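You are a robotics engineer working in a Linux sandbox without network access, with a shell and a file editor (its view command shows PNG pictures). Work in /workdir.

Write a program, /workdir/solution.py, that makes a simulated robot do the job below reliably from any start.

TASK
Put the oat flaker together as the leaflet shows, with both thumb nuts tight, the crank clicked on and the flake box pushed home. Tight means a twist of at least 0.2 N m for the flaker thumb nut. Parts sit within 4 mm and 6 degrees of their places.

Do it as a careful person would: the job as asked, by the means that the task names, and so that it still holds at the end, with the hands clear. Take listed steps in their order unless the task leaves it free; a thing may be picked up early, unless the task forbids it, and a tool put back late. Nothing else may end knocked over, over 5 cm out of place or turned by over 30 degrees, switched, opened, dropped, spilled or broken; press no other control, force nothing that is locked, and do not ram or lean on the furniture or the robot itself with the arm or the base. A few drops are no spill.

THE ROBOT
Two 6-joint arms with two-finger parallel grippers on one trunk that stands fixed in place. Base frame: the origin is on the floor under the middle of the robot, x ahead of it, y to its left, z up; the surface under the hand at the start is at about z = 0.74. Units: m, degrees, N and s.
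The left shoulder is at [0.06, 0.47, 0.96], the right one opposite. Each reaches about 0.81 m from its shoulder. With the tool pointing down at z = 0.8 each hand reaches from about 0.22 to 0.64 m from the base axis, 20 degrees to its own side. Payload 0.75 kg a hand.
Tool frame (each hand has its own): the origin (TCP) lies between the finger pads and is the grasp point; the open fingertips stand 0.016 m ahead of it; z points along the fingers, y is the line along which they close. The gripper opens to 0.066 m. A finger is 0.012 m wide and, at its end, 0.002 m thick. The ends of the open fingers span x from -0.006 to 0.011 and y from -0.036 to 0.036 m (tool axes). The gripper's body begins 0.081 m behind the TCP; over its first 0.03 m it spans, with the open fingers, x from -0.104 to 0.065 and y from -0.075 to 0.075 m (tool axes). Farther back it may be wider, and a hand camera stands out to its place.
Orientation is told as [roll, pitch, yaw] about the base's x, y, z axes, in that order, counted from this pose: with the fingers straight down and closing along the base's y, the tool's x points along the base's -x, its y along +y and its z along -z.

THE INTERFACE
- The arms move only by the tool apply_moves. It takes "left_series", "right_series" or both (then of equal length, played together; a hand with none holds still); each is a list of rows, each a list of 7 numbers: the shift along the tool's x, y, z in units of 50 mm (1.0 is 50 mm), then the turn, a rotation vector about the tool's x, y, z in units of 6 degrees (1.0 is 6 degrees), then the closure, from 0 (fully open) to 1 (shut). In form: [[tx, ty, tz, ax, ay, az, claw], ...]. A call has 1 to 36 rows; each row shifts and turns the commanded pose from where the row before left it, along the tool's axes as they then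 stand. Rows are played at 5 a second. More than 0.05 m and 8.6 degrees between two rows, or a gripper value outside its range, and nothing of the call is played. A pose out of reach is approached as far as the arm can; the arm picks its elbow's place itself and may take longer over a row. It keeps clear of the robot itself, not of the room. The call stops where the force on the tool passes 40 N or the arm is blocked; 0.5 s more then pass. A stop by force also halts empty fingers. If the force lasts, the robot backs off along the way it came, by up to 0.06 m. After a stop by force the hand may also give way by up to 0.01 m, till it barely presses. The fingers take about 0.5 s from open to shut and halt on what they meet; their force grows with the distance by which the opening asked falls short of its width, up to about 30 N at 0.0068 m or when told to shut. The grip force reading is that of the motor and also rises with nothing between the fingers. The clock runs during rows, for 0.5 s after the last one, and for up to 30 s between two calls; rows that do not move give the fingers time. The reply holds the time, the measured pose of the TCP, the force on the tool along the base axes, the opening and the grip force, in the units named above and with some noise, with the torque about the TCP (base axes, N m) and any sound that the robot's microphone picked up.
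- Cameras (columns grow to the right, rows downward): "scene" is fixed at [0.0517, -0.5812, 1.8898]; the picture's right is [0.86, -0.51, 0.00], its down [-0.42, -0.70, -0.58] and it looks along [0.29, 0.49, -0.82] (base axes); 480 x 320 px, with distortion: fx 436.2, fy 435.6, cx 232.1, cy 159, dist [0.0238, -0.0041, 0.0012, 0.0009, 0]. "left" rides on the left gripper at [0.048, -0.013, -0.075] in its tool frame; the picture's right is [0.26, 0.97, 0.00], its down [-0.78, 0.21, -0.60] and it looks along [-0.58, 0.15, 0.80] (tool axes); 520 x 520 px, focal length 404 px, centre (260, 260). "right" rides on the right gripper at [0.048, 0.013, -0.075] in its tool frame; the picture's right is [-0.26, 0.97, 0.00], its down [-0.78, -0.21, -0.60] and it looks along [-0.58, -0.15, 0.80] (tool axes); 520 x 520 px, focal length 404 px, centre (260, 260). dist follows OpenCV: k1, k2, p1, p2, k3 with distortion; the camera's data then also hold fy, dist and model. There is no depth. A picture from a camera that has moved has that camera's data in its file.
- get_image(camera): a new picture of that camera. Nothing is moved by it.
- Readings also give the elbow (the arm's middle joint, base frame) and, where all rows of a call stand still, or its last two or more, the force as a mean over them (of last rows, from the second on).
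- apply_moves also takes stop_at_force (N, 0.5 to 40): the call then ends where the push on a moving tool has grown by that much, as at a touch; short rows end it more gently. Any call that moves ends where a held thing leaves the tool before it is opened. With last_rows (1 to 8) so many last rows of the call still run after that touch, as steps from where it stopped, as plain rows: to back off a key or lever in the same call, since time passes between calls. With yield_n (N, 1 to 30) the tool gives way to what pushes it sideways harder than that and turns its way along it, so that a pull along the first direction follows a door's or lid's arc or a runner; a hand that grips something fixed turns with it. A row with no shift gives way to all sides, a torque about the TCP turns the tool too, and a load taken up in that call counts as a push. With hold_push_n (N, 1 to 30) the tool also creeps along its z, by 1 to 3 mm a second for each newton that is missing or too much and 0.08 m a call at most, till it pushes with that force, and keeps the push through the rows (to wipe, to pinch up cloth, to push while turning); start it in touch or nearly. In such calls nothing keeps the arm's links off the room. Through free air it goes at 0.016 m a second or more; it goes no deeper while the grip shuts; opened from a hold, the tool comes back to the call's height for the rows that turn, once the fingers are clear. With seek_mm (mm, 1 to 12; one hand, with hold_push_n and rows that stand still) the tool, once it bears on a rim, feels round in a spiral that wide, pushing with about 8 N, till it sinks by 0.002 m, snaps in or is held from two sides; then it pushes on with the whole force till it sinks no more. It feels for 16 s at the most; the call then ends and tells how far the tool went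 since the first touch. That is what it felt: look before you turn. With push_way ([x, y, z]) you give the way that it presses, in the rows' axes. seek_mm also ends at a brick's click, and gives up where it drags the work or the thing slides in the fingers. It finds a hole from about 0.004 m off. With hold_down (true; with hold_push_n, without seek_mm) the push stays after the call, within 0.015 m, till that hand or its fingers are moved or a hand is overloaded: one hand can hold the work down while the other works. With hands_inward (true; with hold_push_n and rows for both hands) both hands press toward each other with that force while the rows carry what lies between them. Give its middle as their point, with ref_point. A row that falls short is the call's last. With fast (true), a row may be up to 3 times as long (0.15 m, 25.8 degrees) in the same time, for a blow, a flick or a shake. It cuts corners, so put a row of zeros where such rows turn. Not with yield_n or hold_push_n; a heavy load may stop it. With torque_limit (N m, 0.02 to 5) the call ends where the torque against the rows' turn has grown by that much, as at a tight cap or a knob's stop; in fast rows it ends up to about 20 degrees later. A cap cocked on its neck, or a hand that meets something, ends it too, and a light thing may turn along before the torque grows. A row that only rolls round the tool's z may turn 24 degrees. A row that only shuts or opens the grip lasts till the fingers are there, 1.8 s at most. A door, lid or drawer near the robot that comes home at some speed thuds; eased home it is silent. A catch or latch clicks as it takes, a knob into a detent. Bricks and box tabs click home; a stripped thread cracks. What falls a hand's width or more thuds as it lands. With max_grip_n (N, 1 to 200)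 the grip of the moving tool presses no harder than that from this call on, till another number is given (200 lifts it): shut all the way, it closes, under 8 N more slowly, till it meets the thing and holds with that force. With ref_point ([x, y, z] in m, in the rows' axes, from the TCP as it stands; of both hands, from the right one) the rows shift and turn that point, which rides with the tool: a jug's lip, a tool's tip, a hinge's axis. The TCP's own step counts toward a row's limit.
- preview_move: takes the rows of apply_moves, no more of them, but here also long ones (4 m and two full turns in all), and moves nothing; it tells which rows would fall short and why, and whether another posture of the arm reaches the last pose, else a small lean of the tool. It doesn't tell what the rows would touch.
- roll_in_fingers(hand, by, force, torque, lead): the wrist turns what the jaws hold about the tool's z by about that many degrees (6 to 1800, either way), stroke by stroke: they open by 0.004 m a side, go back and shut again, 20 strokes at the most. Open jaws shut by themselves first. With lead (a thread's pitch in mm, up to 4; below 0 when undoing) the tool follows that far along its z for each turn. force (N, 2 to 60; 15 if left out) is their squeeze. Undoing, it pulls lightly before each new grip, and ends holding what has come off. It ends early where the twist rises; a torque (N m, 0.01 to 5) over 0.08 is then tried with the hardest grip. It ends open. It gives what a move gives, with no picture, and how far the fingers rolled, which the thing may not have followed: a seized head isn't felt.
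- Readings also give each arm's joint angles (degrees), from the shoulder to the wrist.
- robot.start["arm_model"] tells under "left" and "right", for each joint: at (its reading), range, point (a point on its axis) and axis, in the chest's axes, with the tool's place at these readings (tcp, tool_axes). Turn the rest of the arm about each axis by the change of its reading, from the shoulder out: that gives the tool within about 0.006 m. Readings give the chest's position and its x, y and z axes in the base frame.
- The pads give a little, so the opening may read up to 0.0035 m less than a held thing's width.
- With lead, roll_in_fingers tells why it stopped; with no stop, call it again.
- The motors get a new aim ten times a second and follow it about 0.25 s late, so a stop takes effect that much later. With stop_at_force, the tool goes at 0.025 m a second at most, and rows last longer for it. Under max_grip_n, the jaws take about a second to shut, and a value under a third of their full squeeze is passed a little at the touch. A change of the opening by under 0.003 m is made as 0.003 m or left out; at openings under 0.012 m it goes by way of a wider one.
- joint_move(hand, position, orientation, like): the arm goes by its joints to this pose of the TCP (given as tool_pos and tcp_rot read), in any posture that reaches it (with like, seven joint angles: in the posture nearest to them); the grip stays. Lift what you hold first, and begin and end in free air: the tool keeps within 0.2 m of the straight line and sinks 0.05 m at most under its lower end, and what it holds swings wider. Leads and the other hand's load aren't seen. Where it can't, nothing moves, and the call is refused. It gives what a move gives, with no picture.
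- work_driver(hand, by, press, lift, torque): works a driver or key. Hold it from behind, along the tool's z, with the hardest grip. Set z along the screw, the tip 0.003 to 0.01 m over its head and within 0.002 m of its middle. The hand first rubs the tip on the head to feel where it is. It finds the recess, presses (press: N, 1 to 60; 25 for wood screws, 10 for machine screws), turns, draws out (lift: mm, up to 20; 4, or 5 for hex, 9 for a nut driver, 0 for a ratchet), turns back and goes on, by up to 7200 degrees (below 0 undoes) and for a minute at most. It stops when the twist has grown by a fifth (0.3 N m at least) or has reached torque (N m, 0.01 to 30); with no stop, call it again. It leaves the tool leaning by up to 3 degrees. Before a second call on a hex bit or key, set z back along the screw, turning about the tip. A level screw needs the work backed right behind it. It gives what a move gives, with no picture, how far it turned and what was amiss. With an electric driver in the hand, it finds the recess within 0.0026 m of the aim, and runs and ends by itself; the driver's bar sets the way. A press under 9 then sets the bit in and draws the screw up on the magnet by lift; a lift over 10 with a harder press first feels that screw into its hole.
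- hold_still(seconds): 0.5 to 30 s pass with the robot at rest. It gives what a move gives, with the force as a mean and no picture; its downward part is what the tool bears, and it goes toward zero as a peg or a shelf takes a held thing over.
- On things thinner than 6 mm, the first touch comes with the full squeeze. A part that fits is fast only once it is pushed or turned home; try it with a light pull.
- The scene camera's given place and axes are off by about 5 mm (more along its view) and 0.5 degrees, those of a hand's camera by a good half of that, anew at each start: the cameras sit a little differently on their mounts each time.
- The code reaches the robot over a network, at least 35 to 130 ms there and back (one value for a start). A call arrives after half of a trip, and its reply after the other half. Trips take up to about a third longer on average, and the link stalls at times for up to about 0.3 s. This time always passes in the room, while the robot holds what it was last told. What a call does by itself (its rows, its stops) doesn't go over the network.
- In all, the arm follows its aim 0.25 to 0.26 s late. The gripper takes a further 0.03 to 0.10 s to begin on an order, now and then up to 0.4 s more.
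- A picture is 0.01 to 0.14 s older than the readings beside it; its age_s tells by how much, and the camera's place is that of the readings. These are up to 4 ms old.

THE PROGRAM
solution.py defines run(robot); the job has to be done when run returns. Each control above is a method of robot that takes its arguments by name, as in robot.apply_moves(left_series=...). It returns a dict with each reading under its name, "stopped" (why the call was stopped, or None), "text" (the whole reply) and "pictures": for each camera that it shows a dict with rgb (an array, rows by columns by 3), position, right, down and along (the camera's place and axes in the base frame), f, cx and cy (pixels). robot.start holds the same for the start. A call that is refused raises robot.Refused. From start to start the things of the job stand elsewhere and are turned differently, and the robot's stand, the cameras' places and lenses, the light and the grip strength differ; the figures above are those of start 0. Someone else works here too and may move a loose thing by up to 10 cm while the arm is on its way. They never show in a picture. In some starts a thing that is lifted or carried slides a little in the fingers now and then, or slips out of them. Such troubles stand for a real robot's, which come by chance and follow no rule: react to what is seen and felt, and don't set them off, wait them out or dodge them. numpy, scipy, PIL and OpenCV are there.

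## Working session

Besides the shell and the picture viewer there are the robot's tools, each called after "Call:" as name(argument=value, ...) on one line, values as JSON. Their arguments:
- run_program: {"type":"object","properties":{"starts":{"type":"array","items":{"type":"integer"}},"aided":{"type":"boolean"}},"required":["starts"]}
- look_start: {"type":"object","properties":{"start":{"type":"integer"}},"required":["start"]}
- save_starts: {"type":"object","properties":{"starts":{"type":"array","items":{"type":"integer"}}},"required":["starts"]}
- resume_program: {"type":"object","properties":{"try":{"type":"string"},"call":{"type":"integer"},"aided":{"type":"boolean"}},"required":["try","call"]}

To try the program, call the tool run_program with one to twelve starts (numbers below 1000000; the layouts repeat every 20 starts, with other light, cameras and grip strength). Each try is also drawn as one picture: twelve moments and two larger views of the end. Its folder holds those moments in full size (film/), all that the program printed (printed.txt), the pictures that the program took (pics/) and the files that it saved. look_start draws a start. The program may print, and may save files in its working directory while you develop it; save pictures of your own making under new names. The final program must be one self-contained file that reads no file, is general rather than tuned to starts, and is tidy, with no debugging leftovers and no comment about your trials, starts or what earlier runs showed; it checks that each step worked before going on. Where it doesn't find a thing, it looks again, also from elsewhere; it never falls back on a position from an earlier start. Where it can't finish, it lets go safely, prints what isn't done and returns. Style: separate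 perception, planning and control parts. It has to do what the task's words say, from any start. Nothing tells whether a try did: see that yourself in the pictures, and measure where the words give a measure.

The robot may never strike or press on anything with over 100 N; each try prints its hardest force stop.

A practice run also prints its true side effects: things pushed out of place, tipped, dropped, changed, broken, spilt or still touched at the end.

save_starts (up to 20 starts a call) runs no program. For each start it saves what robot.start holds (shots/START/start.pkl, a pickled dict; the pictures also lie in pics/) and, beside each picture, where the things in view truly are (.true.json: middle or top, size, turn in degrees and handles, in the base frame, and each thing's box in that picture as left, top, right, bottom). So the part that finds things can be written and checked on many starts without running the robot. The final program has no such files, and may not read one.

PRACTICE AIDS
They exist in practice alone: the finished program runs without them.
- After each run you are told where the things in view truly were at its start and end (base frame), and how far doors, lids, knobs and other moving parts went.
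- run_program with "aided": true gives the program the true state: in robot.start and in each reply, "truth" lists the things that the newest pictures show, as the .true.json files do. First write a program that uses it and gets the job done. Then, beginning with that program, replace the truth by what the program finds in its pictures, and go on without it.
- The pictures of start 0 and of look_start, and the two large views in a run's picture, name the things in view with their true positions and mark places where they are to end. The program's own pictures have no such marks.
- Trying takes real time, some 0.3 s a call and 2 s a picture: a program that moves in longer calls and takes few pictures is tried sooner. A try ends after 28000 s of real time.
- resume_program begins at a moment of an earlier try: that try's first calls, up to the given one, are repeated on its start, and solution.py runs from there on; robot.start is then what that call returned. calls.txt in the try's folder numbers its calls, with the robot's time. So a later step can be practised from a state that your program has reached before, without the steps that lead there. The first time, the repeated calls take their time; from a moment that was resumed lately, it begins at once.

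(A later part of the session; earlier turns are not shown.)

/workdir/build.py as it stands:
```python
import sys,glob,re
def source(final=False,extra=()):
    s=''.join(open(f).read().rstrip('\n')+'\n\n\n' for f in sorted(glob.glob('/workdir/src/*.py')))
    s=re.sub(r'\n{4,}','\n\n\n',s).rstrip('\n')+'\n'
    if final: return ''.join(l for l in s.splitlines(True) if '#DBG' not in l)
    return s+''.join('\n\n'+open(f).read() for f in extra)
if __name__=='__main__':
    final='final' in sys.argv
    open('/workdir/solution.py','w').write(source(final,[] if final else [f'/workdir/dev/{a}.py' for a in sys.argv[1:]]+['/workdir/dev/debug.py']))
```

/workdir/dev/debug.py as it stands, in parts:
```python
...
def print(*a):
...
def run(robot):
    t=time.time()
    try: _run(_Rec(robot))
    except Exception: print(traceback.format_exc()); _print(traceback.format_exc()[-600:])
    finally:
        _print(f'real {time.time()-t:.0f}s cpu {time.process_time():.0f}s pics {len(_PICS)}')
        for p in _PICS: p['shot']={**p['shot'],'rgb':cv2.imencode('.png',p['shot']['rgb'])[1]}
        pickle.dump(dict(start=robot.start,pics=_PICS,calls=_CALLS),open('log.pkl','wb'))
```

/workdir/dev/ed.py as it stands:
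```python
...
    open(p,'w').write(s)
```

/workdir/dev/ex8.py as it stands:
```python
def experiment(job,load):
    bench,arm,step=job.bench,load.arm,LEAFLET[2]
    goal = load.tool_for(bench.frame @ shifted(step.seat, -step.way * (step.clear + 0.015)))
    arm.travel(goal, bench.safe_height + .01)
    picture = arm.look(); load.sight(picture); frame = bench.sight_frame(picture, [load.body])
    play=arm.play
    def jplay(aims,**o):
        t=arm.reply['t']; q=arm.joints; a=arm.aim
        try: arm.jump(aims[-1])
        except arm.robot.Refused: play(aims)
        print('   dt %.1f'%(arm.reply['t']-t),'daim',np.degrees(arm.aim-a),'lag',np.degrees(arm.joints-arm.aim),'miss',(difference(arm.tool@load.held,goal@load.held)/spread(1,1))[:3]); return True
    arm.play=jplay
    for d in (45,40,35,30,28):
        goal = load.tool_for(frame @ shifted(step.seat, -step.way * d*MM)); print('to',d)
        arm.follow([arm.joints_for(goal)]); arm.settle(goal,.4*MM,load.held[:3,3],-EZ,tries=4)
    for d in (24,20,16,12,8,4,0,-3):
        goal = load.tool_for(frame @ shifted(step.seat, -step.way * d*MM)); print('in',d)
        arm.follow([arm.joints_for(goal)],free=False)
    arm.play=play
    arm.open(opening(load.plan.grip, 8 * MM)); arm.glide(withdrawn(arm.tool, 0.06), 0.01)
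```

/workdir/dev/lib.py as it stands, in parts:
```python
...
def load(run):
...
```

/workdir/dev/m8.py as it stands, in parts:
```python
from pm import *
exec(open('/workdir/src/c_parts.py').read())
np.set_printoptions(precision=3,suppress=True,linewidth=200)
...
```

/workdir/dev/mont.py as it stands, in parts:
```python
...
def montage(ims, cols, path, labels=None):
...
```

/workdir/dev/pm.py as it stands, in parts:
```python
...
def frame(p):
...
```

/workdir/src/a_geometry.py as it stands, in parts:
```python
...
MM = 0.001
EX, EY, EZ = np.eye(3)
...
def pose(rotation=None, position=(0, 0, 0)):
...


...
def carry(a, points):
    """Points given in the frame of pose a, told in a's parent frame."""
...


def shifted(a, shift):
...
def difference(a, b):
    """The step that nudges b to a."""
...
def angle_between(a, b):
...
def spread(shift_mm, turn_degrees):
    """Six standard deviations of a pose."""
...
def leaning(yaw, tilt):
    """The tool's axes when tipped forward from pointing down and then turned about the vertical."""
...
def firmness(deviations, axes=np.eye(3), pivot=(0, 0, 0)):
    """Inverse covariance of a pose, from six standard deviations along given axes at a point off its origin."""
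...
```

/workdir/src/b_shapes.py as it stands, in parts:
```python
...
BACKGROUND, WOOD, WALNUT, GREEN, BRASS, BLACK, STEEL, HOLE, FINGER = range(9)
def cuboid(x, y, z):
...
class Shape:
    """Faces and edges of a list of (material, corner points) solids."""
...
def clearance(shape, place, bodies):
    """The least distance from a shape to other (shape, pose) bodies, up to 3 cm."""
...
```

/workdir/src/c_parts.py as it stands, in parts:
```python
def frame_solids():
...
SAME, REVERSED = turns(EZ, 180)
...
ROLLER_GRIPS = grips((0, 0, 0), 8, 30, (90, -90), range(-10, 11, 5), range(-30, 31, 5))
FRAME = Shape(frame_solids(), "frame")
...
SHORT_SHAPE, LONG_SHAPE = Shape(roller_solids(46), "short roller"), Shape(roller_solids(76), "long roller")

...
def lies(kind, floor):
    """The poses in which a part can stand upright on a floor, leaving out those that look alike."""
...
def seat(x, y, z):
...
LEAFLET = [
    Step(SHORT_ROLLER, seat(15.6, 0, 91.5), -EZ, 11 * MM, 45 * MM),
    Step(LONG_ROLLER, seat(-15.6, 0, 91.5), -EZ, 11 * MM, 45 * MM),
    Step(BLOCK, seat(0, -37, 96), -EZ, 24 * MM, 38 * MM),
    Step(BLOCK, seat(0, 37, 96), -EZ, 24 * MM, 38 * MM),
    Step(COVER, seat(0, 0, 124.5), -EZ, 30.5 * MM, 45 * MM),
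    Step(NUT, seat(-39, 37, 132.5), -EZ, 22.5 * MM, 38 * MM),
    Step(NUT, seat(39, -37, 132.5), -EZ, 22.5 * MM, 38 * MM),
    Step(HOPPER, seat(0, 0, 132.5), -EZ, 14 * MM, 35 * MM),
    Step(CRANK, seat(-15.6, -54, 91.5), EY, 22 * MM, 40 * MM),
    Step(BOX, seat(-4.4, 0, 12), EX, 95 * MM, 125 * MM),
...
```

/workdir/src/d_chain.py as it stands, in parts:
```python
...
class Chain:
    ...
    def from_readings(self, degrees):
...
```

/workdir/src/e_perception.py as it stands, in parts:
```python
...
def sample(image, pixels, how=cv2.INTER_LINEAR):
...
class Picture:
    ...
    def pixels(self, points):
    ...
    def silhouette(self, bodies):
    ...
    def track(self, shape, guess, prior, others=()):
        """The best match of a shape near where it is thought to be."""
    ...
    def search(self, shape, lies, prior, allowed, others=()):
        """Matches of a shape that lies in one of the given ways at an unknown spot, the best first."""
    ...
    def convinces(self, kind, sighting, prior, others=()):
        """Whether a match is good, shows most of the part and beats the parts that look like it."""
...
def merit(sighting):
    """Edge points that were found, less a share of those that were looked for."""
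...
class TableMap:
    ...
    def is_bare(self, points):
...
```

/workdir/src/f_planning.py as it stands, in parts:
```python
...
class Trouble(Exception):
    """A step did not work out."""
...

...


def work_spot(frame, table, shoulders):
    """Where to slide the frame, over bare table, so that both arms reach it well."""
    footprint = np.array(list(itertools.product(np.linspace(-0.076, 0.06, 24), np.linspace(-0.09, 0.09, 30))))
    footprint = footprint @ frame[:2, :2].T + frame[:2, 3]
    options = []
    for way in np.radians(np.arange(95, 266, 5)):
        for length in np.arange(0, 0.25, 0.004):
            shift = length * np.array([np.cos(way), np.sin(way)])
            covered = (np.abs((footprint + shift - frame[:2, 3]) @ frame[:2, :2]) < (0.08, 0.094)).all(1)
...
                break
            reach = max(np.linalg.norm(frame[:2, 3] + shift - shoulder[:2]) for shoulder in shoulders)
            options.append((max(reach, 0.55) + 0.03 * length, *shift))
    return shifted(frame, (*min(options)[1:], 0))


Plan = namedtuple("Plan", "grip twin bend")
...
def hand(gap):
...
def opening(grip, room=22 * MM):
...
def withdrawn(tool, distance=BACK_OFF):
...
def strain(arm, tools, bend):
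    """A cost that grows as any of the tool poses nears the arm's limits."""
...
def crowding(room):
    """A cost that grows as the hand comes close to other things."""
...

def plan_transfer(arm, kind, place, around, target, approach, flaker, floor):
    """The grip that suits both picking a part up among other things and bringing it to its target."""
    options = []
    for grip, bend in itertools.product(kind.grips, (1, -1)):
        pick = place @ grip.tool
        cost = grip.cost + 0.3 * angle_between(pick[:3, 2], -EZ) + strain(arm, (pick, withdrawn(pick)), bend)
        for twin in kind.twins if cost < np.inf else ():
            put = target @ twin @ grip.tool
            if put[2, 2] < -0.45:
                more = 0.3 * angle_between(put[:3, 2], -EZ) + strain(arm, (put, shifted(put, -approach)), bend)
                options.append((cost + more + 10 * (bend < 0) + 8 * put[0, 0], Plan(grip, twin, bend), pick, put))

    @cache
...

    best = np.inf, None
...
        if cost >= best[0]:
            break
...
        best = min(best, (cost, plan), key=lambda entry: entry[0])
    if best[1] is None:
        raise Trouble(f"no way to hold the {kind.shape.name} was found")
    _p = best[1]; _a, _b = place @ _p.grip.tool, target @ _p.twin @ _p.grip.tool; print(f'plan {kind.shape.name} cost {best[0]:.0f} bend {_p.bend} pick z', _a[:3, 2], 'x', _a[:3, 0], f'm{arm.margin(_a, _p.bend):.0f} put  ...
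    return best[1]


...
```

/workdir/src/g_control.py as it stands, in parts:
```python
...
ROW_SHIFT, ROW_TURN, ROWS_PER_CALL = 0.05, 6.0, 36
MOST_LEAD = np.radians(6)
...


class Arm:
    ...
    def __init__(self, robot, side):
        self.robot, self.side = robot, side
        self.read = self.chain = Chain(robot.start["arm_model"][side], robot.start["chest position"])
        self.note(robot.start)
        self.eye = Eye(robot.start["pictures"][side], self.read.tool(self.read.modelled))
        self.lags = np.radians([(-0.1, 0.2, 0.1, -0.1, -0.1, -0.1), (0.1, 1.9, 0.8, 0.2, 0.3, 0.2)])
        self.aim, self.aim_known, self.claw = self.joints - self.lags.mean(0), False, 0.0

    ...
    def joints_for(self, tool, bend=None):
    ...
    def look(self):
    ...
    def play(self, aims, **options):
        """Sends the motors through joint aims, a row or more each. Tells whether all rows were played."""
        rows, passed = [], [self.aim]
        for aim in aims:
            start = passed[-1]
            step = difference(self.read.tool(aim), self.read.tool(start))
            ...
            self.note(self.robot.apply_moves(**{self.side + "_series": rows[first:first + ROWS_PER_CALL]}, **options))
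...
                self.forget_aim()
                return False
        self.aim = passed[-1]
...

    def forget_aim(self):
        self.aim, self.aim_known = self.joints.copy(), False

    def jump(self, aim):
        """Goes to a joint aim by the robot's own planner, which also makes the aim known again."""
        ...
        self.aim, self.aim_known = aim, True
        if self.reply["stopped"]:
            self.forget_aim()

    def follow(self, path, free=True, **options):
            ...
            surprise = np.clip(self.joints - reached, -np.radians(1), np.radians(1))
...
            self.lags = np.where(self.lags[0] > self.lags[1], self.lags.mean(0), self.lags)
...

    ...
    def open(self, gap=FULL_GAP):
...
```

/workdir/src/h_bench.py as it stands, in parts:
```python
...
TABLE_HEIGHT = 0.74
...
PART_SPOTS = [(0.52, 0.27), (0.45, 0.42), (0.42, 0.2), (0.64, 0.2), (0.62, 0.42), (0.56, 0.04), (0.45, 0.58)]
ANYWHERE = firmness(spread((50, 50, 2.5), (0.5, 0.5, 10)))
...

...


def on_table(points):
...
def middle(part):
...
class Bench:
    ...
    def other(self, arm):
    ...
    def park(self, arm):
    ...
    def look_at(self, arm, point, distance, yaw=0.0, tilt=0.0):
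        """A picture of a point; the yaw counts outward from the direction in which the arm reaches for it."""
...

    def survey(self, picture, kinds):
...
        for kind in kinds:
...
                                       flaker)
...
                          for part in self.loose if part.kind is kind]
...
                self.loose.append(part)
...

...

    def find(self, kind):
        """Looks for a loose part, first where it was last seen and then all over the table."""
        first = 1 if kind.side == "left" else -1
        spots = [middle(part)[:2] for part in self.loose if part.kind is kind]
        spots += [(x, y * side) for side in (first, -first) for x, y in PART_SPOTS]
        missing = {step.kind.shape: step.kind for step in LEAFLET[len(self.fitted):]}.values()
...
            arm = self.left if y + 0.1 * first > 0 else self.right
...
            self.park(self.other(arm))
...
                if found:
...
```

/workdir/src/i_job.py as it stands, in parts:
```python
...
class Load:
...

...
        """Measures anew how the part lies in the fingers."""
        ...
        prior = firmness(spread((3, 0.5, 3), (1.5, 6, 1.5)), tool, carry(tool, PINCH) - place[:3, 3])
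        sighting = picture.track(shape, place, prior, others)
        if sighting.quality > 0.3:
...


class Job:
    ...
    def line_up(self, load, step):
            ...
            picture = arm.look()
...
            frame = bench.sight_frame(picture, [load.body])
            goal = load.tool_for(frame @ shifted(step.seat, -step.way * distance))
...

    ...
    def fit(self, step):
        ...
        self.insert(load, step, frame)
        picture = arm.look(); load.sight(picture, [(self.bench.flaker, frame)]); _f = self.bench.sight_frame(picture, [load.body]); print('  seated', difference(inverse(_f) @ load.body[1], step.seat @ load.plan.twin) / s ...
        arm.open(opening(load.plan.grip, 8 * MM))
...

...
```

```bash
cd /workdir && python - <<'EOF'
def edit(p,*pairs):
    p='/workdir/src/'+p; s=open(p).read()
    for a,b in zip(pairs[::2],pairs[1::2]):
        if isinstance(a,tuple): i=s.index(a[0]); j=s.index(a[1],i+1) if a[1] else len(s); s=s[:i]+b+s[j:]
        else: assert s.count(a)==1,(a,s.count(a)); s=s.replace(a,b)
    open(p,'w').write(s)
open('/workdir/dev/ed.py','w').write('''def edit(p,*pairs):
    p='/workdir/'+(p if '/' in p else 'src/'+p); s=open(p).read()
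    for a,b in zip(pairs[::2],pairs[1::2]):
        if isinstance(a,tuple): i=s.index(a[0]); j=s.index(a[1],i+1) if a[1] else len(s); s=s[:i]+b+s[j:]
        else: assert s.count(a)==1,(a,s.count(a)); s=s.replace(a,b)
    open(p,'w').write(s)
''')
edit('g_control.py','''            if self.reply["stopped"]:
                self.forget_aim()
                return False''','''            if self.reply["stopped"] or "out of reach" in self.reply["text"]:
                self.forget_aim()
                return False''',
'''            self.lags += 0.4 * surprise * [ways > 0, ways < 0]''','''            self.lags += LEARNING * surprise * [ways > 0, ways < 0]''',
'MOST_LEAD = np.radians(6)\n','MOST_LEAD = np.radians(6)\nLEARNING = np.array([0.15, 0.35, 0.15, 0.15, 0.15, 0.15])\n',
'(-0.1, 0.2, -0.1, -0.1, -0.1, -0.1), (0.1, 1.7, 0.5, 0.2, 0.3, 0.2)','(-0.1, 0.2, 0.1, -0.1, -0.1, -0.1), (0.1, 1.9, 0.8, 0.2, 0.3, 0.2)')
edit('c_parts.py','seat(15.6, 0, 90), -EZ, 12.5','seat(15.6, 0, 91.5), -EZ, 11','seat(-15.6, 0, 90), -EZ, 12.5','seat(-15.6, 0, 91.5), -EZ, 11',
 'seat(0, -37, 94.6), -EZ, 25','seat(0, -37, 96), -EZ, 24','seat(0, 37, 94.6), -EZ, 25','seat(0, 37, 96), -EZ, 24','seat(0, 0, 123.2), -EZ, 31.5','seat(0, 0, 124.5), -EZ, 30.5',
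 'seat(-39, 37, 131.1), -EZ, 23.5','seat(-39, 37, 132.5), -EZ, 22.5','seat(39, -37, 131.1), -EZ, 23.5','seat(39, -37, 132.5), -EZ, 22.5','seat(0, 0, 131.1)','seat(0, 0, 132.5)','-54, 90)','-54, 91.5)',
 'FRAME = Shape(frame_solids(), "frame")\n','FRAME = Shape(frame_solids(), "frame")\nTRUNK = Shape([(BLACK, cuboid((100, 178), (-700, 700), (700, 825)))], "trunk"), SAME\n')
edit('f_planning.py',
'''            if not (covered | table.is_bare(footprint + shift)).all():
                break''','''            if length and (frame[0, 3] + shift[0] < NEAREST or not (covered | table.is_bare(footprint + shift)).all()):
                break''',
'def work_spot(','NEAREST = 0.425  # Nearer to the trunk than this, the frame would leave no room to slide the box in.\n\n\ndef work_spot(',
('def plan_transfer','    if best[1] is None'),'''def plan_transfer(arm, kind, place, around, target, approach, flaker, floor):
    """The grip that suits both picking a part up among other things and bringing it to its target."""
    options = []
    for grip, bend in itertools.product(kind.grips, (1, -1)):
        pick = place @ grip.tool
        cost = grip.cost + 0.3 * angle_between(pick[:3, 2], -EZ) + strain(arm, (pick, withdrawn(pick)), bend)
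        for twin in kind.twins if cost < np.inf else ():
            put = target @ twin @ grip.tool
            if put[2, 2] < -0.45:
                more = 0.3 * angle_between(put[:3, 2], -EZ) + strain(arm, (put, shifted(put, -approach)), bend)
                options.append((cost + more + 10 * (bend < 0) + 8 * put[0, 0], Plan(grip, twin, bend), pick, put))

    @cache
    def crowded(entries, gap, picking):
        tool = np.reshape(entries, (4, 4))
        return (crowding(clearance(hand(gap), tool, [*(around if picking else [flaker]), TRUNK]))
                + crowding(carry(tool, hand(gap).corners)[:, 2].min() - floor + 2 * MM))

    best = np.inf, None
    for cost, plan, pick, put in sorted(options, key=lambda option: option[0]):
        if cost >= best[0]:
            break
        cost += crowded(tuple(pick.round(5).flat), opening(plan.grip), True)
        cost += crowded(tuple(put.round(5).flat), opening(plan.grip, 8 * MM), False)
        best = min(best, (cost, plan), key=lambda entry: entry[0])
''')
edit('h_bench.py',('    def survey','    def forget'),'''    def survey(self, picture, kinds):
        """Notes the loose parts that a picture shows. Gives them, and the doubtful matches."""
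        flaker, found, doubtful = [(self.flaker, self.frame)], [], []
        covered = picture.silhouette(flaker)
        for kind in kinds:
            sightings = picture.search(kind.shape, lies(kind, self.frame[2, 3] + 3 * MM), ANYWHERE,
                                       lambda points: on_table(points) & (sample(covered, picture.pixels(points)) == 0),
                                       flaker)
            sightings += [picture.track(kind.shape, part.place, NEARBY, flaker)
                          for part in self.loose if part.kind is kind]
            for sighting in sightings:
                if picture.convinces(kind, sighting, ANYWHERE, flaker):
                    found.append(Loose(kind, sighting.place, merit(sighting)))
                elif sighting.quality > 0.45:
                    doubtful.append(Loose(kind, sighting.place, merit(sighting)))
        known, self.loose = self.loose, []
        for part in sorted(found, key=lambda part: -part.merit) + known:
            if self.vacant(part):
                self.loose.append(part)
        print('loose', [(p.kind.shape.name, np.round(p.place[:3, 3] * 1000).astype(int).tolist()) for p in self.loose if any(p is f for f in found)])  #DBG
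        return [part for part in self.loose if any(part is new for new in found)], list(filter(self.vacant, doubtful))

    def vacant(self, part):
        return all(np.linalg.norm(middle(part) - middle(other)) > 0.024 for other in self.loose)

    def find(self, kind):
        """Looks for a loose part, first where it was last seen and then all over the table."""
        first = 1 if kind.side == "left" else -1
        spots = [middle(part)[:2] for part in self.loose if part.kind is kind]
        spots += [(x, y * side) for side in (first, -first) for x, y in PART_SPOTS]
        missing = {step.kind.shape: step.kind for step in LEAFLET[len(self.fitted):]}.values()
        for (yaw, distance), (x, y) in itertools.product(((15, 0.36), (-45, 0.3)), spots):
            arm = self.left if y + 0.1 * first > 0 else self.right
            kinds = [each for each in missing if each is kind or each.side == arm.side]
            self.park(self.other(arm))
            for more_yaw in (0, -25):
                picture = self.look_at(arm, np.array([x, y, TABLE_HEIGHT]), distance, yaw + more_yaw, -10)
                found, doubtful = ([part for part in parts if part.kind is kind] for parts in self.survey(picture, kinds))
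                if found:
                    return found[0]
                if not doubtful:
                    break
                x, y, _ = middle(max(doubtful, key=lambda part: part.merit))
        raise Trouble(f"the {kind.shape.name} was not found")

''','Loose = namedtuple("Loose", "kind place")','Loose = namedtuple("Loose", "kind place merit")','\n\nLoose =','\nNEARBY = firmness(spread((5, 5, 2), (0.5, 0.5, 5)))\n\nLoose =')
edit('i_job.py','def sight(self, picture):','def sight(self, picture, others=()):','picture.track(shape, place, prior)','picture.track(shape, place, prior, others)',
'''            load.sight(picture)
''','''            load.sight(picture, [(bench.flaker, bench.frame)])
''','picture = arm.look(); load.sight(picture);','picture = arm.look(); load.sight(picture, [(self.bench.flaker, frame)]);')
EOF
python build.py
```

```text
(no output)
```

Call:
run_program(starts=[9,15,2], aided=true)

```text
start 9: the program ran to its end; ended at 277 s after 185 calls; force stops 0; side effects: none; picture: runs/018_start9/film.png
truly, at the start (base frame, m): short-axle roller middle [0.641, -0.31, 0.759], turned -154.0 degrees; long-axle roller middle [0.574, -0.307, 0.759], turned 141.0 degrees; bearing block middle [0.425, 0.156, 0.758], turned -90.0 degrees; bearing block middle [0.425, 0.221, 0.758], turned -90.0 degrees; flaker cover middle [0.52, 0.178, 0.755], turned -90.0 degrees; hopper middle [0.625, 0.165, 0.78], turned 0.0 degrees; flake box middle [0.533, 0.276, 0.77], turned -90.0 degrees; flaker thumb nut middle [0.457, -0.351, 0.757], turned -106.0 degrees; flaker thumb nut middle [0.404, -0.336, 0.757], turned -106.0 degrees; crank middle [0.47, -0.279, 0.755], turned 164.0 degrees; oat flaker frame middle [0.575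, -0.02, 0.817], turned -90.0 degrees; flaker fittings tray middle [0.527, -0.309, 0.745], turned -106.0 degrees; flaker parts tray middle [0.525, 0.216, 0.745], turned -90.0 degrees
truly, at the end (base frame, m): short-axle roller middle [0.453, 0.001, 0.832], turned 8.0 degrees; long-axle roller middle [0.43, -0.02, 0.852], turned 8.0 degrees; bearing block middle [0.444, -0.037, 0.871], turned -75.0 degrees; flaker cover middle [0.52, 0.178, 0.755], turned -90.0 degrees; hopper middle [0.625, 0.165, 0.78], turned 0.0 degrees; flake box middle [0.533, 0.276, 0.77], turned -90.0 degrees; flaker thumb nut middle [0.456, -0.351, 0.757], turned -106.0 degrees; flaker thumb nut middle [0.403, -0.336, 0.757], turned -106.0 degrees; crank middle [0.469, -0.279, 0.755], turned 164.0 degrees; oat flaker frame middle [0.438, -0.003, 0.817], turned -82.0 degrees; flaker parts tray middle [0.525, 0.216, 0.745], turned -90.0 degrees; flaker fittings tray middle [0.526, -0.309, 0.745], turned -106.0 degrees; brown gift box lid flap middle [0.515, -0.639, 0.741], turned to 0.0 degrees (shut 90.0, open 0.0); brown gift box left lid wing middle [0.415, -0.732, 0.741], turned to 0.0 degrees (shut 90.0, open 0.0); flaker leaflet middle [0.841, -0.002, 0.873], turned -88.0 degrees
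truly, parts that move: brown gift box lid flap turns from 90 (shut) to 0 (open) degrees: 0 at the start, 0 to 0 on the way, 0 at the end; brown gift box lid turns from 90 (shut) to 0 (open) degrees: 0 at the start, 0 to 0 on the way, 0 at the end; brown gift box left lid wing turns from 90 (shut) to 0 (open) degrees: 0 at the start, 0 to 0 on the way, 0 at the end; brown gift box right lid wing turns from 90 (shut) to 0 (open) degrees: 0 at the start, 0 to 0 on the way, 0 at the end
 _run
    if not _RESUME: return _run0(robot)
                           ~~~~~^^^^^^^
  File "solution.py", line 1432, in run
    Job(robot).assemble()
    ~~~~~~~~~~~~~~~~~~~^^
  File "solution.py", line 1428, in assemble
    self.fit(step)
    ~~~~~~~~^^^^^^
  File "solution.py", line 1499, in _dfit
    return _fit(self,step,*a)
  File "solution.py", line 1422, in fit
    self.bench.sight_frame(arm.look())
    ~~~~~~~~~~~~~~~~~~~~~~^^^^^^^^^^^^
  File "solution.py", line 1226, in sight_frame
    raise Trouble("the frame is not where it was")
<run_path>.Trouble: the frame is not where it was

real 238s cpu 20s pics 48

start 15: the program ran to its end; ended at 365 s after 242 calls; force stops 0; side effects: flaker plate is still touched; picture: runs/018_start15/film.png
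truly, at the start (base frame, m): short-axle roller middle [0.551, -0.14, 0.759], turned -147.0 degrees; long-axle roller middle [0.484, -0.144, 0.759], turned 147.0 degrees; bearing block middle [0.339, 0.341, 0.758], turned -90.0 degrees; bearing block middle [0.338, 0.406, 0.758], turned -90.0 degrees; flaker cover middle [0.433, 0.363, 0.755], turned -90.0 degrees; hopper middle [0.538, 0.352, 0.78], turned 0.0 degrees; flake box middle [0.446, 0.461, 0.77], turned -90.0 degrees; flaker thumb nut middle [0.373, -0.2, 0.757], turned -100.0 degrees; flaker thumb nut middle [0.319, -0.191, 0.757], turned -100.0 degrees; crank middle [0.378, -0.127, 0.755], turned 170.0 degrees; oat flaker frame middle [0.475, 0.13, 0.817], turned -90.0 degrees; flaker parts tray middle [0.438, 0.401, 0.745], turned -90.0 degrees; flaker fittings tray middle [0.437, -0.151, 0.745], turned -100.0 degrees; flaker leaflet middle [0.731, 0.148, 0.873], turned -86.0 degrees
truly, at the end (base frame, m): short-axle roller middle [0.449, 0.06, 0.832], turned -180.0 degrees; long-axle roller middle [0.418, 0.046, 0.832], turned 0.0 degrees; bearing block middle [0.434, 0.023, 0.851], turned 90.0 degrees; bearing block middle [0.434, 0.097, 0.851], turned -90.0 degrees; flaker cover middle [0.434, 0.058, 0.941], turned -90.0 degrees; hopper middle [0.538, 0.352, 0.78], turned 0.0 degrees; flake box middle [0.446, 0.461, 0.77], turned -90.0 degrees; flaker thumb nut middle [0.318, -0.191, 0.757], turned -100.0 degrees; crank middle [0.378, -0.127, 0.755], turned 170.0 degrees; oat flaker frame middle [0.434, 0.06, 0.817], turned -90.0 degrees; brown gift box lid flap middle [0.415, -0.489, 0.741], turned to 0.0 degrees (shut 90.0, open 0.0); flaker fittings tray middle [0.438, -0.151, 0.745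], turned -100.0 degrees; brown gift box left lid wing middle [0.315, -0.582, 0.741], turned to 0.0 degrees (shut 90.0, open 0.0); brown gift box lid middle [0.415, -0.585, 0.741], turned to 0.0 degrees (shut 90.0, open 0.0); flaker leaflet middle [0.731, 0.148, 0.873], turned -86.0 degrees; brown gift box right lid wing middle [0.515, -0.582, 0.741], turned to 0.0 degrees (shut 90.0, open 0.0)
truly, parts that move: brown gift box lid flap turns from 90 (shut) to 0 (open) degrees: 0 at the start, 0 to 0 on the way, 0 at the end; brown gift box lid turns from 90 (shut) to 0 (open) degrees: 0 at the start, 0 to 0 on the way, 0 at the end; brown gift box right lid wing turns from 90 (shut) to 0 (open) degrees: 0 at the start, 0 to 0 on the way, 0 at the end; brown gift box left lid wing turns from 90 (shut) to 0 (open) degrees: 0 at the start, 0 to 0 on the way, 0 at the end; brown gift box back wall turns from 90 (shut) to 0 (open) degrees: -0 at the start, -0 to -0 on the way, -0 at the end; brown gift box left back ear turns from 90 (shut) to 0 (open) degrees: 0 at the start, 0 to 0 on the way, 0 at the end
                  ~~~~~^^^^^^^
  File "solution.py", line 1432, in run
    Job(robot).assemble()
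    ~~~~~~~~~~~~~~~~~~~^^
  File "solution.py", line 1428, in assemble
    self.fit(step)
    ~~~~~~~~^^^^^^
  File "solution.py", line 1499, in _dfit
    return _fit(self,step,*a)
  File "solution.py", line 1415, in fit
    frame = self.line_up(load, step)
  File "solution.py", line 1393, in line_up
    frame = bench.sight_frame(picture, [load.body])
  File "solution.py", line 1226, in sight_frame
    raise Trouble("the frame is not where it was")
<run_path>.Trouble: the frame is not where it was

real 310s cpu 33s pics 71

start 2: the program ran to its end; ended at 359 s after 227 calls; force stops 0; side effects: flaker plate is still touched; picture: runs/018_start2/film.png
truly, at the start (base frame, m): short-axle roller middle [0.593, -0.2, 0.759], turned -138.0 degrees; long-axle roller middle [0.528, -0.215, 0.759], turned 157.0 degrees; bearing block middle [0.39, 0.267, 0.758], turned -91.0 degrees; bearing block middle [0.391, 0.332, 0.758], turned -91.0 degrees; flaker cover middle [0.485, 0.287, 0.755], turned -91.0 degrees; hopper middle [0.59, 0.274, 0.78], turned -1.0 degrees; flake box middle [0.5, 0.385, 0.77], turned -91.0 degrees; flaker thumb nut middle [0.427, -0.29, 0.757], turned -90.0 degrees; flaker thumb nut middle [0.372, -0.289, 0.757], turned -90.0 degrees; crank middle [0.42, -0.217, 0.755], turned 180.0 degrees; flaker fittings tray middle [0.483, -0.23, 0.745], turned -90.0 degrees; oat flaker frame middle [0.525, 0.08, 0.817], turned -90.0 degrees; flaker parts tray middle [0.491, 0.325, 0.745], turned -91.0 degrees
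truly, at the end (base frame, m): short-axle roller middle [0.445, -0.002, 0.832], turned -1.0 degrees; long-axle roller middle [0.413, -0.018, 0.832], turned -1.0 degrees; bearing block middle [0.429, -0.04, 0.851], turned 89.0 degrees; bearing block middle [0.429, 0.034, 0.851], turned -91.0 degrees; flaker cover middle [0.426, -0.005, 0.942], turned -91.0 degrees; hopper middle [0.59, 0.274, 0.78], turned -1.0 degrees; flake box middle [0.5, 0.385, 0.77], turned -91.0 degrees; flaker thumb nut middle [0.426, -0.29, 0.757], turned -90.0 degrees; flaker thumb nut middle [0.371, -0.29, 0.757], turned -90.0 degrees; crank middle [0.419, -0.217, 0.755], turned 180.0 degrees; oat flaker frame middle [0.429, -0.003, 0.817], turned -91.0 degrees; brown gift box lid flap middle [0.465, -0.539, 0.741], turned to 0.0 degrees (shut 90.0, open 0.0); flaker fittings tray middle [0.481, -0.23, 0.745], turned -90.0 degrees; brown gift box left lid wing middle [0.365, -0.632, 0.741], turned to 0.0 degrees (shut 90.0, open 0.0); brown gift box lid middle [0.465, -0.635, 0.741], turned to 0.0 degrees (shut 90.0, open 0.0); flaker leaflet middle [0.778, 0.073, 0.873], turned -95.0 degrees
truly, parts that move: brown gift box lid flap turns from 90 (shut) to 0 (open) degrees: 0 at the start, 0 to 0 on the way, 0 at the end; brown gift box left lid wing turns from 90 (shut) to 0 (open) degrees: 0 at the start, 0 to 0 on the way, 0 at the end; brown gift box lid turns from 90 (shut) to 0 (open) degrees: 0 at the start, 0 to 0 on the way, 0 at the end; brown gift box right lid wing turns from 90 (shut) to 0 (open) degrees: 0 at the start, 0 to 0 on the way, 0 at the end; brown gift box left back ear turns from 90 (shut) to 0 (open) degrees: 0 at the start, 0 to 0 on the way, 0 at the end
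                  ~~~~~^^^^^^^
  File "solution.py", line 1432, in run
    Job(robot).assemble()
    ~~~~~~~~~~~~~~~~~~~^^
  File "solution.py", line 1428, in assemble
    self.fit(step)
    ~~~~~~~~^^^^^^
  File "solution.py", line 1499, in _dfit
    return _fit(self,step,*a)
  File "solution.py", line 1415, in fit
    frame = self.line_up(load, step)
  File "solution.py", line 1393, in line_up
    frame = bench.sight_frame(picture, [load.body])
  File "solution.py", line 1226, in sight_frame
    raise Trouble("the frame is not where it was")
<run_path>.Trouble: the frame is not where it was

real 297s cpu 27s pics 61
```

```bash
cd /workdir && sed -i 's/_print(traceback.format_exc()\[-600:\])/_print(traceback.format_exc().splitlines()[-1])/' dev/debug.py && cat > tr.sh <<'EOF'
#!/bin/bash
# tr.sh RUN from to [grep-v pattern]
grep "^\[" /workdir/runs/$1/trace.txt | awk -F'[][]' -v a=$2 -v b=$3 '$2>=a && $2<=b' | grep -v "search${4:+\|$4}" | tr -s ' ' | sed 's/\[ /[/g; s/ \]/]/g' | cut -c1-${W:-200}
EOF
chmod +x tr.sh; ./tr.sh 018_start9 108 150; grep -h "plan\|seated\|lined\|CHECK" runs/018_start{15,2}/trace.txt | tr -s ' ' | grep -v "CHECKPOINT fit"
```

```text
[109] lined up [0.49 0.96 -3.44 -0.02 -0.05 -0.4]
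[109] insert [0.55 0.92 10.55 -0.02 -0.05 -0.4] [0.8 0.3 -2.3]
[110] insert [-1.41 -1.1 0.28 -0.25 0.15 -0.07] [0.1 1.3 -1.3]
[111] insert [-1.07 0.76 -0.12 0.16 0.13 0.03] [-6.1 -6.2 1.1]
[112] pic30 track short roller q0.63 s97 at [449.9 -1.3 829.8] -172.6 [-0.2 0.4 0.4 -0.6 -0.2 -0.4]
[112] held [-0.58 0.13 -1.63 0.57 0.55 0.1] gap 0.0294
[112] pic30 track frame q0.47 s151 at [434.3 -4.2 738.2] 7.7 [-0.4 0.2 -0.6 0.2 0.3 -0.]
[112] seated [-0.11 1.16 0.06 -0.43 0.19 -0.35]
[116] pic31 track flaker q0.55 s348 at [434.3 -4.5 738.6] 7.6 [-0.4 0. -0.2 0.1 0.4 -0.1]
[116] CHECKPOINT fit long roller
[119] pic32 track long roller q0.68 s61 at [573.8 -295.6 757.2] -15.5 [0.4 -0.9 -0. 0. 0. 0.2]
[119] pic32 track thumb nut q0.57 s23 at [400.7 -339.4 742.3] 5.4 [0.1 -1. -0.1 -0. -0. 0.4]
[119] pic32 track thumb nut q0.72 s30 at [453.3 -354.3 742.1] 5.8 [0. -0.6 0.2 -0. 0. -0.3]
[119] pic32 track crank q0.76 s96 at [503.1 -254.8 751.9] -16.3 [0. -0.9 -0.4 0. -0. -0.2]
[119] loose [('crank', [503, -255, 752]), ('long roller', [574, -296, 757]), ('thumb nut', [453, -354, 742]), ('thumb nut', [401, -339, 742])]
[119] plan long roller cost 19 bend 1 pick z [0. 0. -1.] x [0.27 0.96 0.] m17 put z [0.86 0.12 -0.5] x [-0.13 0.99 -0.] m25 room 4.1
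[123] pic33 track long roller q0.75 s125 at [573.8 -294. 755.8] -15.7 [0. 1.7 -1.4 0.2 -0.1 -0.2]
[125] pic34 track long roller q0.79 s163 at [573.5 -293.5 754.9] -16.1 [-0.3 0.5 -0.9 0.1 -0.1 -0.3]
[128] at grip [0.09 -0.47 -1.03 0.07 0.34 -0.14]
[131] pic35 track long roller q0.82 s197 at [572.2 -293.2 798.] -16.2 [-0.1 -0.6 0. 0.1 0. -0.]
[131] held [-0.31 0.1 -1.03 -0.27 0.15 -0.11] gap 0.0294
[131] CHECKPOINT holding
[137] pic36 track long roller q0.84 s179 at [419.9 -8.5 884.2] 7.1 [-0.1 0. -0. -0.1 0.1 0.1]
[137] held [-0.28 0.06 -1.08 -0.13 0.19 -0.17] gap 0.0294
[137] pic36 track flaker q0.42 s91 at [433. -2.7 739.2] 7.6 [-2. 1.9 0.4 -0.2 -0.4 -0.]
[139] pic37 track long roller q0.67 s122 at [425.5 -7.2 852.3] 8.3 [0. -0. -0. -0.1 0. -0.]
[139] held [-0.34 0.06 -1.06 -0.06 0.12 -0.25] gap 0.0294
[139] pic37 track flaker q0.51 s138 at [431.3 -2.8 738.3] 7.5 [-1. -0.5 -0.5 -0.5 0.8 -0.1]
[145] lined up [7.72 -3.53 8.6 -0.88 -0.83 -0.34]
[145] insert [7.92 -3.41 22.6 -0.88 -0.83 -0.34] [7.1 1.3 6.1]
[146] insert [8.02 -3.41 22.7 -0.68 -0.81 -0.43] [3.9 -2.4 8.5]
[147] pic38 track long roller q0.71 s127 at [425.3 -6.8 852.1] 9.2 [-0.1 0.1 0.1 -0. -0. -0.]
[147] held [-0.28 0.09 -1.13 -0.11 0.1 -0.25] gap 0.0294
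[147] pic38 track flaker q0.51 s140 at [431.6 -2.6 738.4] 7.5 [-1.1 -0.7 -0.4 -0.4 0.7 0.]
[147] seated [7.38 -4.01 22.01 -0.97 -0.62 -0.51]
[96] plan short roller cost 100 bend 1 pick z [ 0.1 0.07 -0.99] x [-0.16 -0.98 -0.09] m10 put z [ 0.82 0.09 -0.57] x [ 0.08 -1. -0.05] m12 room -0.0
[106] CHECKPOINT holding
[118] lined up [-4.74 3.92 9.7 1.83 0.14 0.03]
[121] seated [-2.59 2.37 20.66 0.8 -0.03 -1.27]
[128] plan long roller cost 20 bend 1 pick z [ 0. 0. -1.] x [-0.17 -0.99 -0. ] m15 put z [ 0.87 0.01 -0.5 ] x [ 0.01 -1. -0. ] m11 room 4.1
[139] CHECKPOINT holding
[151] lined up [-0.15 -0.24 -5.62 0.42 0.28 0.1 ]
[154] seated [-0.55 0.7 -1.17 0.04 -0.06 0.58]
[162] plan bearing block cost 10 bend 1 pick z [-0.17 -0. -0.98] x [ 0.98 0.01 -0.17] m17 put z [ 0.17 0. -0.98] x [-0.98 -0.01 -0.17] m11 room 5.4
[172] CHECKPOINT holding
[184] lined up [-0.57 0.72 -1.82 0.41 0.63 -0.08]
[189] seated [-0.33 -0.22 -0.5 -0.21 0.42 -0.18]
[196] plan bearing block cost -8 bend 1 pick z [ 0. 0. -1.] x [-1. -0.01 -0. ] m16 put z [ 0. 0. -1.] x [-1. -0.01 0. ] m18 room 5.1
[207] CHECKPOINT holding
[215] lined up [ 0.11 0.67 -0.44 0.46 0.37 0.08]
[222] seated [-0.18 -0.75 0.4 -0.99 1. -0.23]
[229] plan cover cost -4 bend 1 pick z [ 0. 0. -1.] x [-1. -0. -0.] m27 put z [ 0. 0. -1.] x [-1. -0. 0.] m11 room 11.2
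[239] CHECKPOINT holding
[81] plan short roller cost 12 bend 1 pick z [ 0.09 0.09 -0.99] x [-0.02 -1. -0.09] m11 put z [ 0.26 0.08 -0.96] x [-0.01 -1. -0.08] m13 room 5.6
[93] CHECKPOINT holding
[105] lined up [-0.29 0.29 -1.35 0.08 0.2 -0.06]
[109] seated [-0. 0.98 -0.57 -0.63 -0.2 -0.16]
[116] plan long roller cost 20 bend 1 pick z [ 0. 0. -1.] x [-0.03 -1. -0. ] m18 put z [ 0.87 -0.02 -0.5 ] x [-0.03 -1. -0. ] m23 room 4.1
[126] CHECKPOINT holding
[138] lined up [ 0.75 -0.19 -3.25 0.02 0.23 -0.07]
[141] seated [-0.32 -1.09 -1.22 0.41 0.08 0.77]
[149] plan bearing block cost 53 bend 1 pick z [-0.57 0.02 -0.82] x [ 0.82 -0.02 -0.57] m11 put z [ 0.57 -0.01 -0.82] x [-0.82 0.02 -0.57] m9 room 7.2
[161] CHECKPOINT holding
[171] lined up [-0.09 0.17 -1.59 -0.1 0.17 -0.06]
[178] seated [ 0.48 -0.95 1.1 -0.33 -1.62 0.12]
[185] plan bearing block cost 4 bend 1 pick z [ 0.09 -0. -1. ] x [-1. 0.02 -0.09] m20 put z [ 0.09 -0. -1. ] x [-1. 0.03 -0.09] m10 room 4.5
[196] CHECKPOINT holding
[202] lined up [ 0.05 -0.14 0.69 0.36 0.02 -0.05]
[207] seated [-0.35 -1.06 6.47 -0.56 0.24 0.29]
[214] plan cover cost 29 bend 1 pick z [-0. -0.26 -0.97] x [-0.02 -0.97 0.26] m33 put z [-0.01 -0.26 -0.97] x [-0.03 -0.97 0.26] m10 room 11.3
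[224] CHECKPOINT holding
```

```bash
cd /workdir
cat > dev/ex7.py <<'EOF'
def run(robot):
    job=Job(robot); job.bench.park(job.left); arm=job.right
    sg=np.radians([1,1,1,1,-1,1])
    for P in (pose(leaning(50,15),(.42,0,.96)),pose(leaning(30,15),(.42,-.25,.96))):
        q0=arm.joints_for(P); arm.jump(q0-3*sg); arm.jump(q0); print(np.degrees(q0))
        def series(tag,f,n=9):
            D=[]
            for i in range(n): f(i); D.append(np.r_[np.degrees(arm.read.from_readings(arm.reply['right_joint angles'])-arm.aim),difference(arm.tool,arm.read.tool(arm.aim))[:3]*1000])
            D=np.array(D); print(tag,'mean',D.mean(0)[:6],'sd',D.std(0)[:6],D.std(0)[6:])
        series('samejump',lambda i: arm.jump(q0))
        series('tiny',lambda i: arm.play([q0+sg*.002*(i+1)]))
        series('small',lambda i: arm.play([q0+sg*.03*(-1)**i]))
        series('rows+tiny',lambda i: arm.play([q0-2*sg,q0-2*sg,q0-sg,q0-.002*sg,q0]))
        series('jump2',lambda i: (arm.jump(q0-2*sg),arm.jump(q0)))
        series('jump6',lambda i: (arm.jump(q0-6*sg),arm.jump(q0)))
        series('stopf',lambda i: (arm.jump(q0-2*sg),arm.play([q0],stop_at_force=30)))
EOF
python build.py ex7
```

```text
(no output)
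```

Call:
run_program(starts=[9], aided=true)

```text
start 9: the program ran to its end; ended at 194 s after 186 calls; force stops 0; side effects: none; picture: runs/019_start9/film.png
truly, at the start (base frame, m): short-axle roller middle [0.641, -0.31, 0.759], turned -154.0 degrees; long-axle roller middle [0.574, -0.307, 0.759], turned 141.0 degrees; bearing block middle [0.425, 0.156, 0.758], turned -90.0 degrees; bearing block middle [0.425, 0.221, 0.758], turned -90.0 degrees; flaker cover middle [0.52, 0.178, 0.755], turned -90.0 degrees; hopper middle [0.625, 0.165, 0.78], turned 0.0 degrees; flake box middle [0.533, 0.276, 0.77], turned -90.0 degrees; flaker thumb nut middle [0.457, -0.351, 0.757], turned -106.0 degrees; flaker thumb nut middle [0.404, -0.336, 0.757], turned -106.0 degrees; crank middle [0.47, -0.279, 0.755], turned 164.0 degrees; oat flaker frame middle [0.575, -0.02, 0.817], turned -90.0 degrees; flaker fittings tray middle [0.527, -0.309, 0.745], turned -106.0 degrees; flaker parts tray middle [0.525, 0.216, 0.745], turned -90.0 degrees
truly, at the end (base frame, m): short-axle roller middle [0.641, -0.31, 0.759], turned -154.0 degrees; long-axle roller middle [0.574, -0.307, 0.759], turned 141.0 degrees; bearing block middle [0.425, 0.156, 0.758], turned -90.0 degrees; bearing block middle [0.425, 0.221, 0.758], turned -90.0 degrees; flaker cover middle [0.52, 0.178, 0.755], turned -90.0 degrees; hopper middle [0.625, 0.165, 0.78], turned 0.0 degrees; flake box middle [0.533, 0.276, 0.77], turned -90.0 degrees; flaker thumb nut middle [0.457, -0.351, 0.757], turned -106.0 degrees; flaker thumb nut middle [0.404, -0.336, 0.757], turned -106.0 degrees; crank middle [0.47, -0.279, 0.755], turned 164.0 degrees; flaker fittings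 tray middle [0.527, -0.309, 0.745], turned -106.0 degrees; oat flaker frame middle [0.575, -0.02, 0.817], turned -90.0 degrees; flaker parts tray middle [0.525, 0.216, 0.745], turned -90.0 degrees
real 108s cpu 1s pics 0
```

```bash
cd /workdir && ./tr.sh 019_start9 0 999
```

```text
[4] [52.78 -38.16 37.41 -0.74 75.77 2.87]
[13] samejump mean [0.11 0.61 0.08 -0.1 0.4 -0.43] sd [0. 0.04 0. 0. 0. 0.] [0.08 0.04 0.4]
[22] tiny mean [0.1 0.7 0.17 -0.11 0.32 -0.44] sd [0.01 0.04 0.01 0.01 0.03 0.01] [0.08 0.03 0.25]
[31] small mean [0.07 0.78 0.28 -0.1 0.29 -0.4] sd [0.06 0.03 0.1 0.03 0.04 0.05] [0.32 0.37 0.81]
[40] rows+tiny mean [-0.03 0.09 0.88 -0.24 -0.15 -0.16] sd [0.07 0.3 0.66 0.12 0.41 0.12] [0.96 0.93 1.18]
[58] jump2 mean [0.17 0.5 -0.15 -0.27 0.48 -0.28] sd [0.05 0.06 0.17 0.12 0.13 0.08] [0.18 0.3 0.44]
[76] jump6 mean [0.57 0.41 -0.04 -0.27 0.4 -0.15] sd [0.07 0.12 0.26 0.2 0.24 0.15] [0.36 0.23 0.21]
[94] stopf mean [0.03 0.4 0.72 -0.3 -0.2 0.17] sd [0.15 0.17 0.58 0.15 0.33 0.14] [1.22 1.04 2.69]
[96] [31.62 -73.36 92.87 -0.51 55.5 1.85]
[105] samejump mean [-0.13 0.14 0.18 0.07 0.23 -0.21] sd [0. 0.05 0.05 0. 0.05 0.] [0.21 0.07 0.45]
[114] tiny mean [-0.06 0.19 0.31 0.06 0.13 -0.22] sd [0.04 0.03 0.03 0.01 0.05 0.01] [0.19 0.1 0.23]
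[123] small mean [-0.03 0.29 0.41 0.06 0.07 -0.21] sd [0.03 0.03 0.03 0.03 0.03 0.03] [0.23 0.23 0.44]
[132] rows+tiny mean [-0.09 -0.05 0.19 -0.33 0.32 0.11] sd [0.15 0.18 0.26 0.13 0.16 0.2] [1.1 0.74 0.8]
[150] jump2 mean [0.01 0.19 -0.06 -0.24 0.4 -0.04] sd [0.08 0.08 0.11 0.1 0.18 0.09] [0.31 0.32 0.35]
[168] jump6 mean [0.05 0.1 -0.01 -0.3 0.35 -0.18] sd [0.06 0.07 0.12 0.12 0.11 0.18] [0.25 0.22 0.26]
[186] stopf mean [-0.08 0.34 -0.11 -0.27 0.26 -0.03] sd [0.27 0.25 0.39 0.15 0.27 0.29] [1.47 1.51 0.98]
```

```bash
cd /workdir
cd dev && python - <<'EOF'
import cv2
from mont import montage
f=[('018_start15',n) for n in (68,69,70)]+[('018_start2',n) for n in (58,59,60)]
montage([cv2.imread(f'/workdir/runs/{r}/ov/{n}.jpg') for r,n in f],3,'/workdir/tmp/a.jpg',[str(n) for _,n in f])
EOF
cd ..; ./tr.sh 018_start15 230 999; ./tr.sh 018_start2 202 211;  ./tr.sh 018_start2 215 999
```

```text
[233] pic67 track cover q0.71 s318 at [429.8 363.4 743.7] 0.2 [-0.8 -0.1 0.6 -0. 0.1 -0.1]
[235] pic68 track cover q0.69 s361 at [429.9 363.5 743.5] 0.2 [0. 0. -0.1 -0. 0. -0.]
[236] at grip [-1.03 0.04 -0.3 0.08 -0.12 -0.02]
[239] pic69 track cover q0.64 s362 at [429.6 363.8 793.1] 0.1 [-0.3 -0. -0.3 0. -0. 0.1]
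[239] held [-0.63 -0.02 -0.12 0.05 0.08 -0.11] gap 0.0454
[239] CHECKPOINT holding
[242] pic70 track cover q0.61 s343 at [431.1 58.4 929.9] -0.1 [0. -0. -0. -0.1 -0. -0.]
[242] held [-0.68 -0.06 -0.11 0.11 0.05 -0.1] gap 0.0454
[242] pic70 track flaker q0.00 s0 at [430.7 59.9 740.2] 0.2 [0. 0. 0. 0. 0. 0.]
[242] Traceback (most recent call last):
[202] pic53 track bearing block q0.50 s145 at [426.4 27.8 864.2] 178.5 [-0. 0.1 0. 0.2 0.1 0.]
[202] held [0.51 -0.05 0.82 -0.32 0.23 -0.04] gap 0.0242
[202] pic53 track flaker q0.39 s125 at [425.7 -9.2 740.6] -1.5 [0.1 -0.2 0.6 -0.1 -0.1 0.2]
[202] lined up [0.05 -0.14 0.69 0.36 0.02 -0.05]
[202] insert [-0.01 -0.11 27.69 0.36 0.02 -0.05] [4.8 -4.7 0.5]
[203] insert [0.17 -0.62 20.45 0.05 -0.23 -0.14] [3.4 -4.8 0.1]
[204] insert [-0.51 -0.18 11.38 -0.02 0.17 0.07] [-2. 0.2 0.3]
[205] insert [0.46 -0.55 6.07 -0.13 0.08 -0.03] [-1.4 2.3 6.]
[206] insert [0.65 -0.66 5.52 -0.16 -0.42 -0.02] [-3.9 5.6 15.5]
[207] pic54 track bearing block q0.53 s132 at [427.3 27.2 842.1] 178.6 [-0.1 -0.1 0.1 -0.2 -0. 0.1]
[207] held [0.58 -0.14 0.69 -0.11 0.18 -0.17] gap 0.0242
[207] pic54 track flaker q0.42 s127 at [428.1 -8.5 739.6] -1.6 [2.7 0.5 -0.4 0.1 -0.8 -0.2]
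[207] seated [-0.35 -1.06 6.47 -0.56 0.24 0.29]
[211] pic55 track flaker q0.57 s337 at [425.9 -9.4 740.6] -1.7 [-0.8 -0.6 0.7 -0.1 -0.3 -0.1]
[211] CHECKPOINT fit cover
[218] pic57 track cover q0.70 s312 at [486. 280.2 745.3] 178.6 [0.3 1.2 1.7 -0. 0.1 0.]
[220] pic58 track cover q0.69 s360 at [486.1 280.5 745.2] 178.7 [0. 0.2 -0.1 0. 0.1 0.1]
[221] at grip [0.33 0.28 -0.93 -0.22 -0.16 0.07]
[224] pic59 track cover q0.61 s357 at [486.6 280.5 795.2] 178.4 [-0. -0.7 0.2 0.2 -0.1 -0.1]
[224] held [0.68 -0.02 -0.73 -0.16 -0.22 0.04] gap 0.0396
[224] CHECKPOINT holding
[227] pic60 track cover q0.59 s343 at [422.9 -11.2 931.1] 177.8 [-0. -0. 0. -0. 0.1 -0.]
[227] held [0.69 0. -0.75 -0.25 -0.17 0.03] gap 0.0396
[227] pic60 track flaker q0.00 s0 at [425.4 -9.3 739.9] -1.7 [0. 0. 0. 0. 0. 0.]
[227] Traceback (most recent call last):
```

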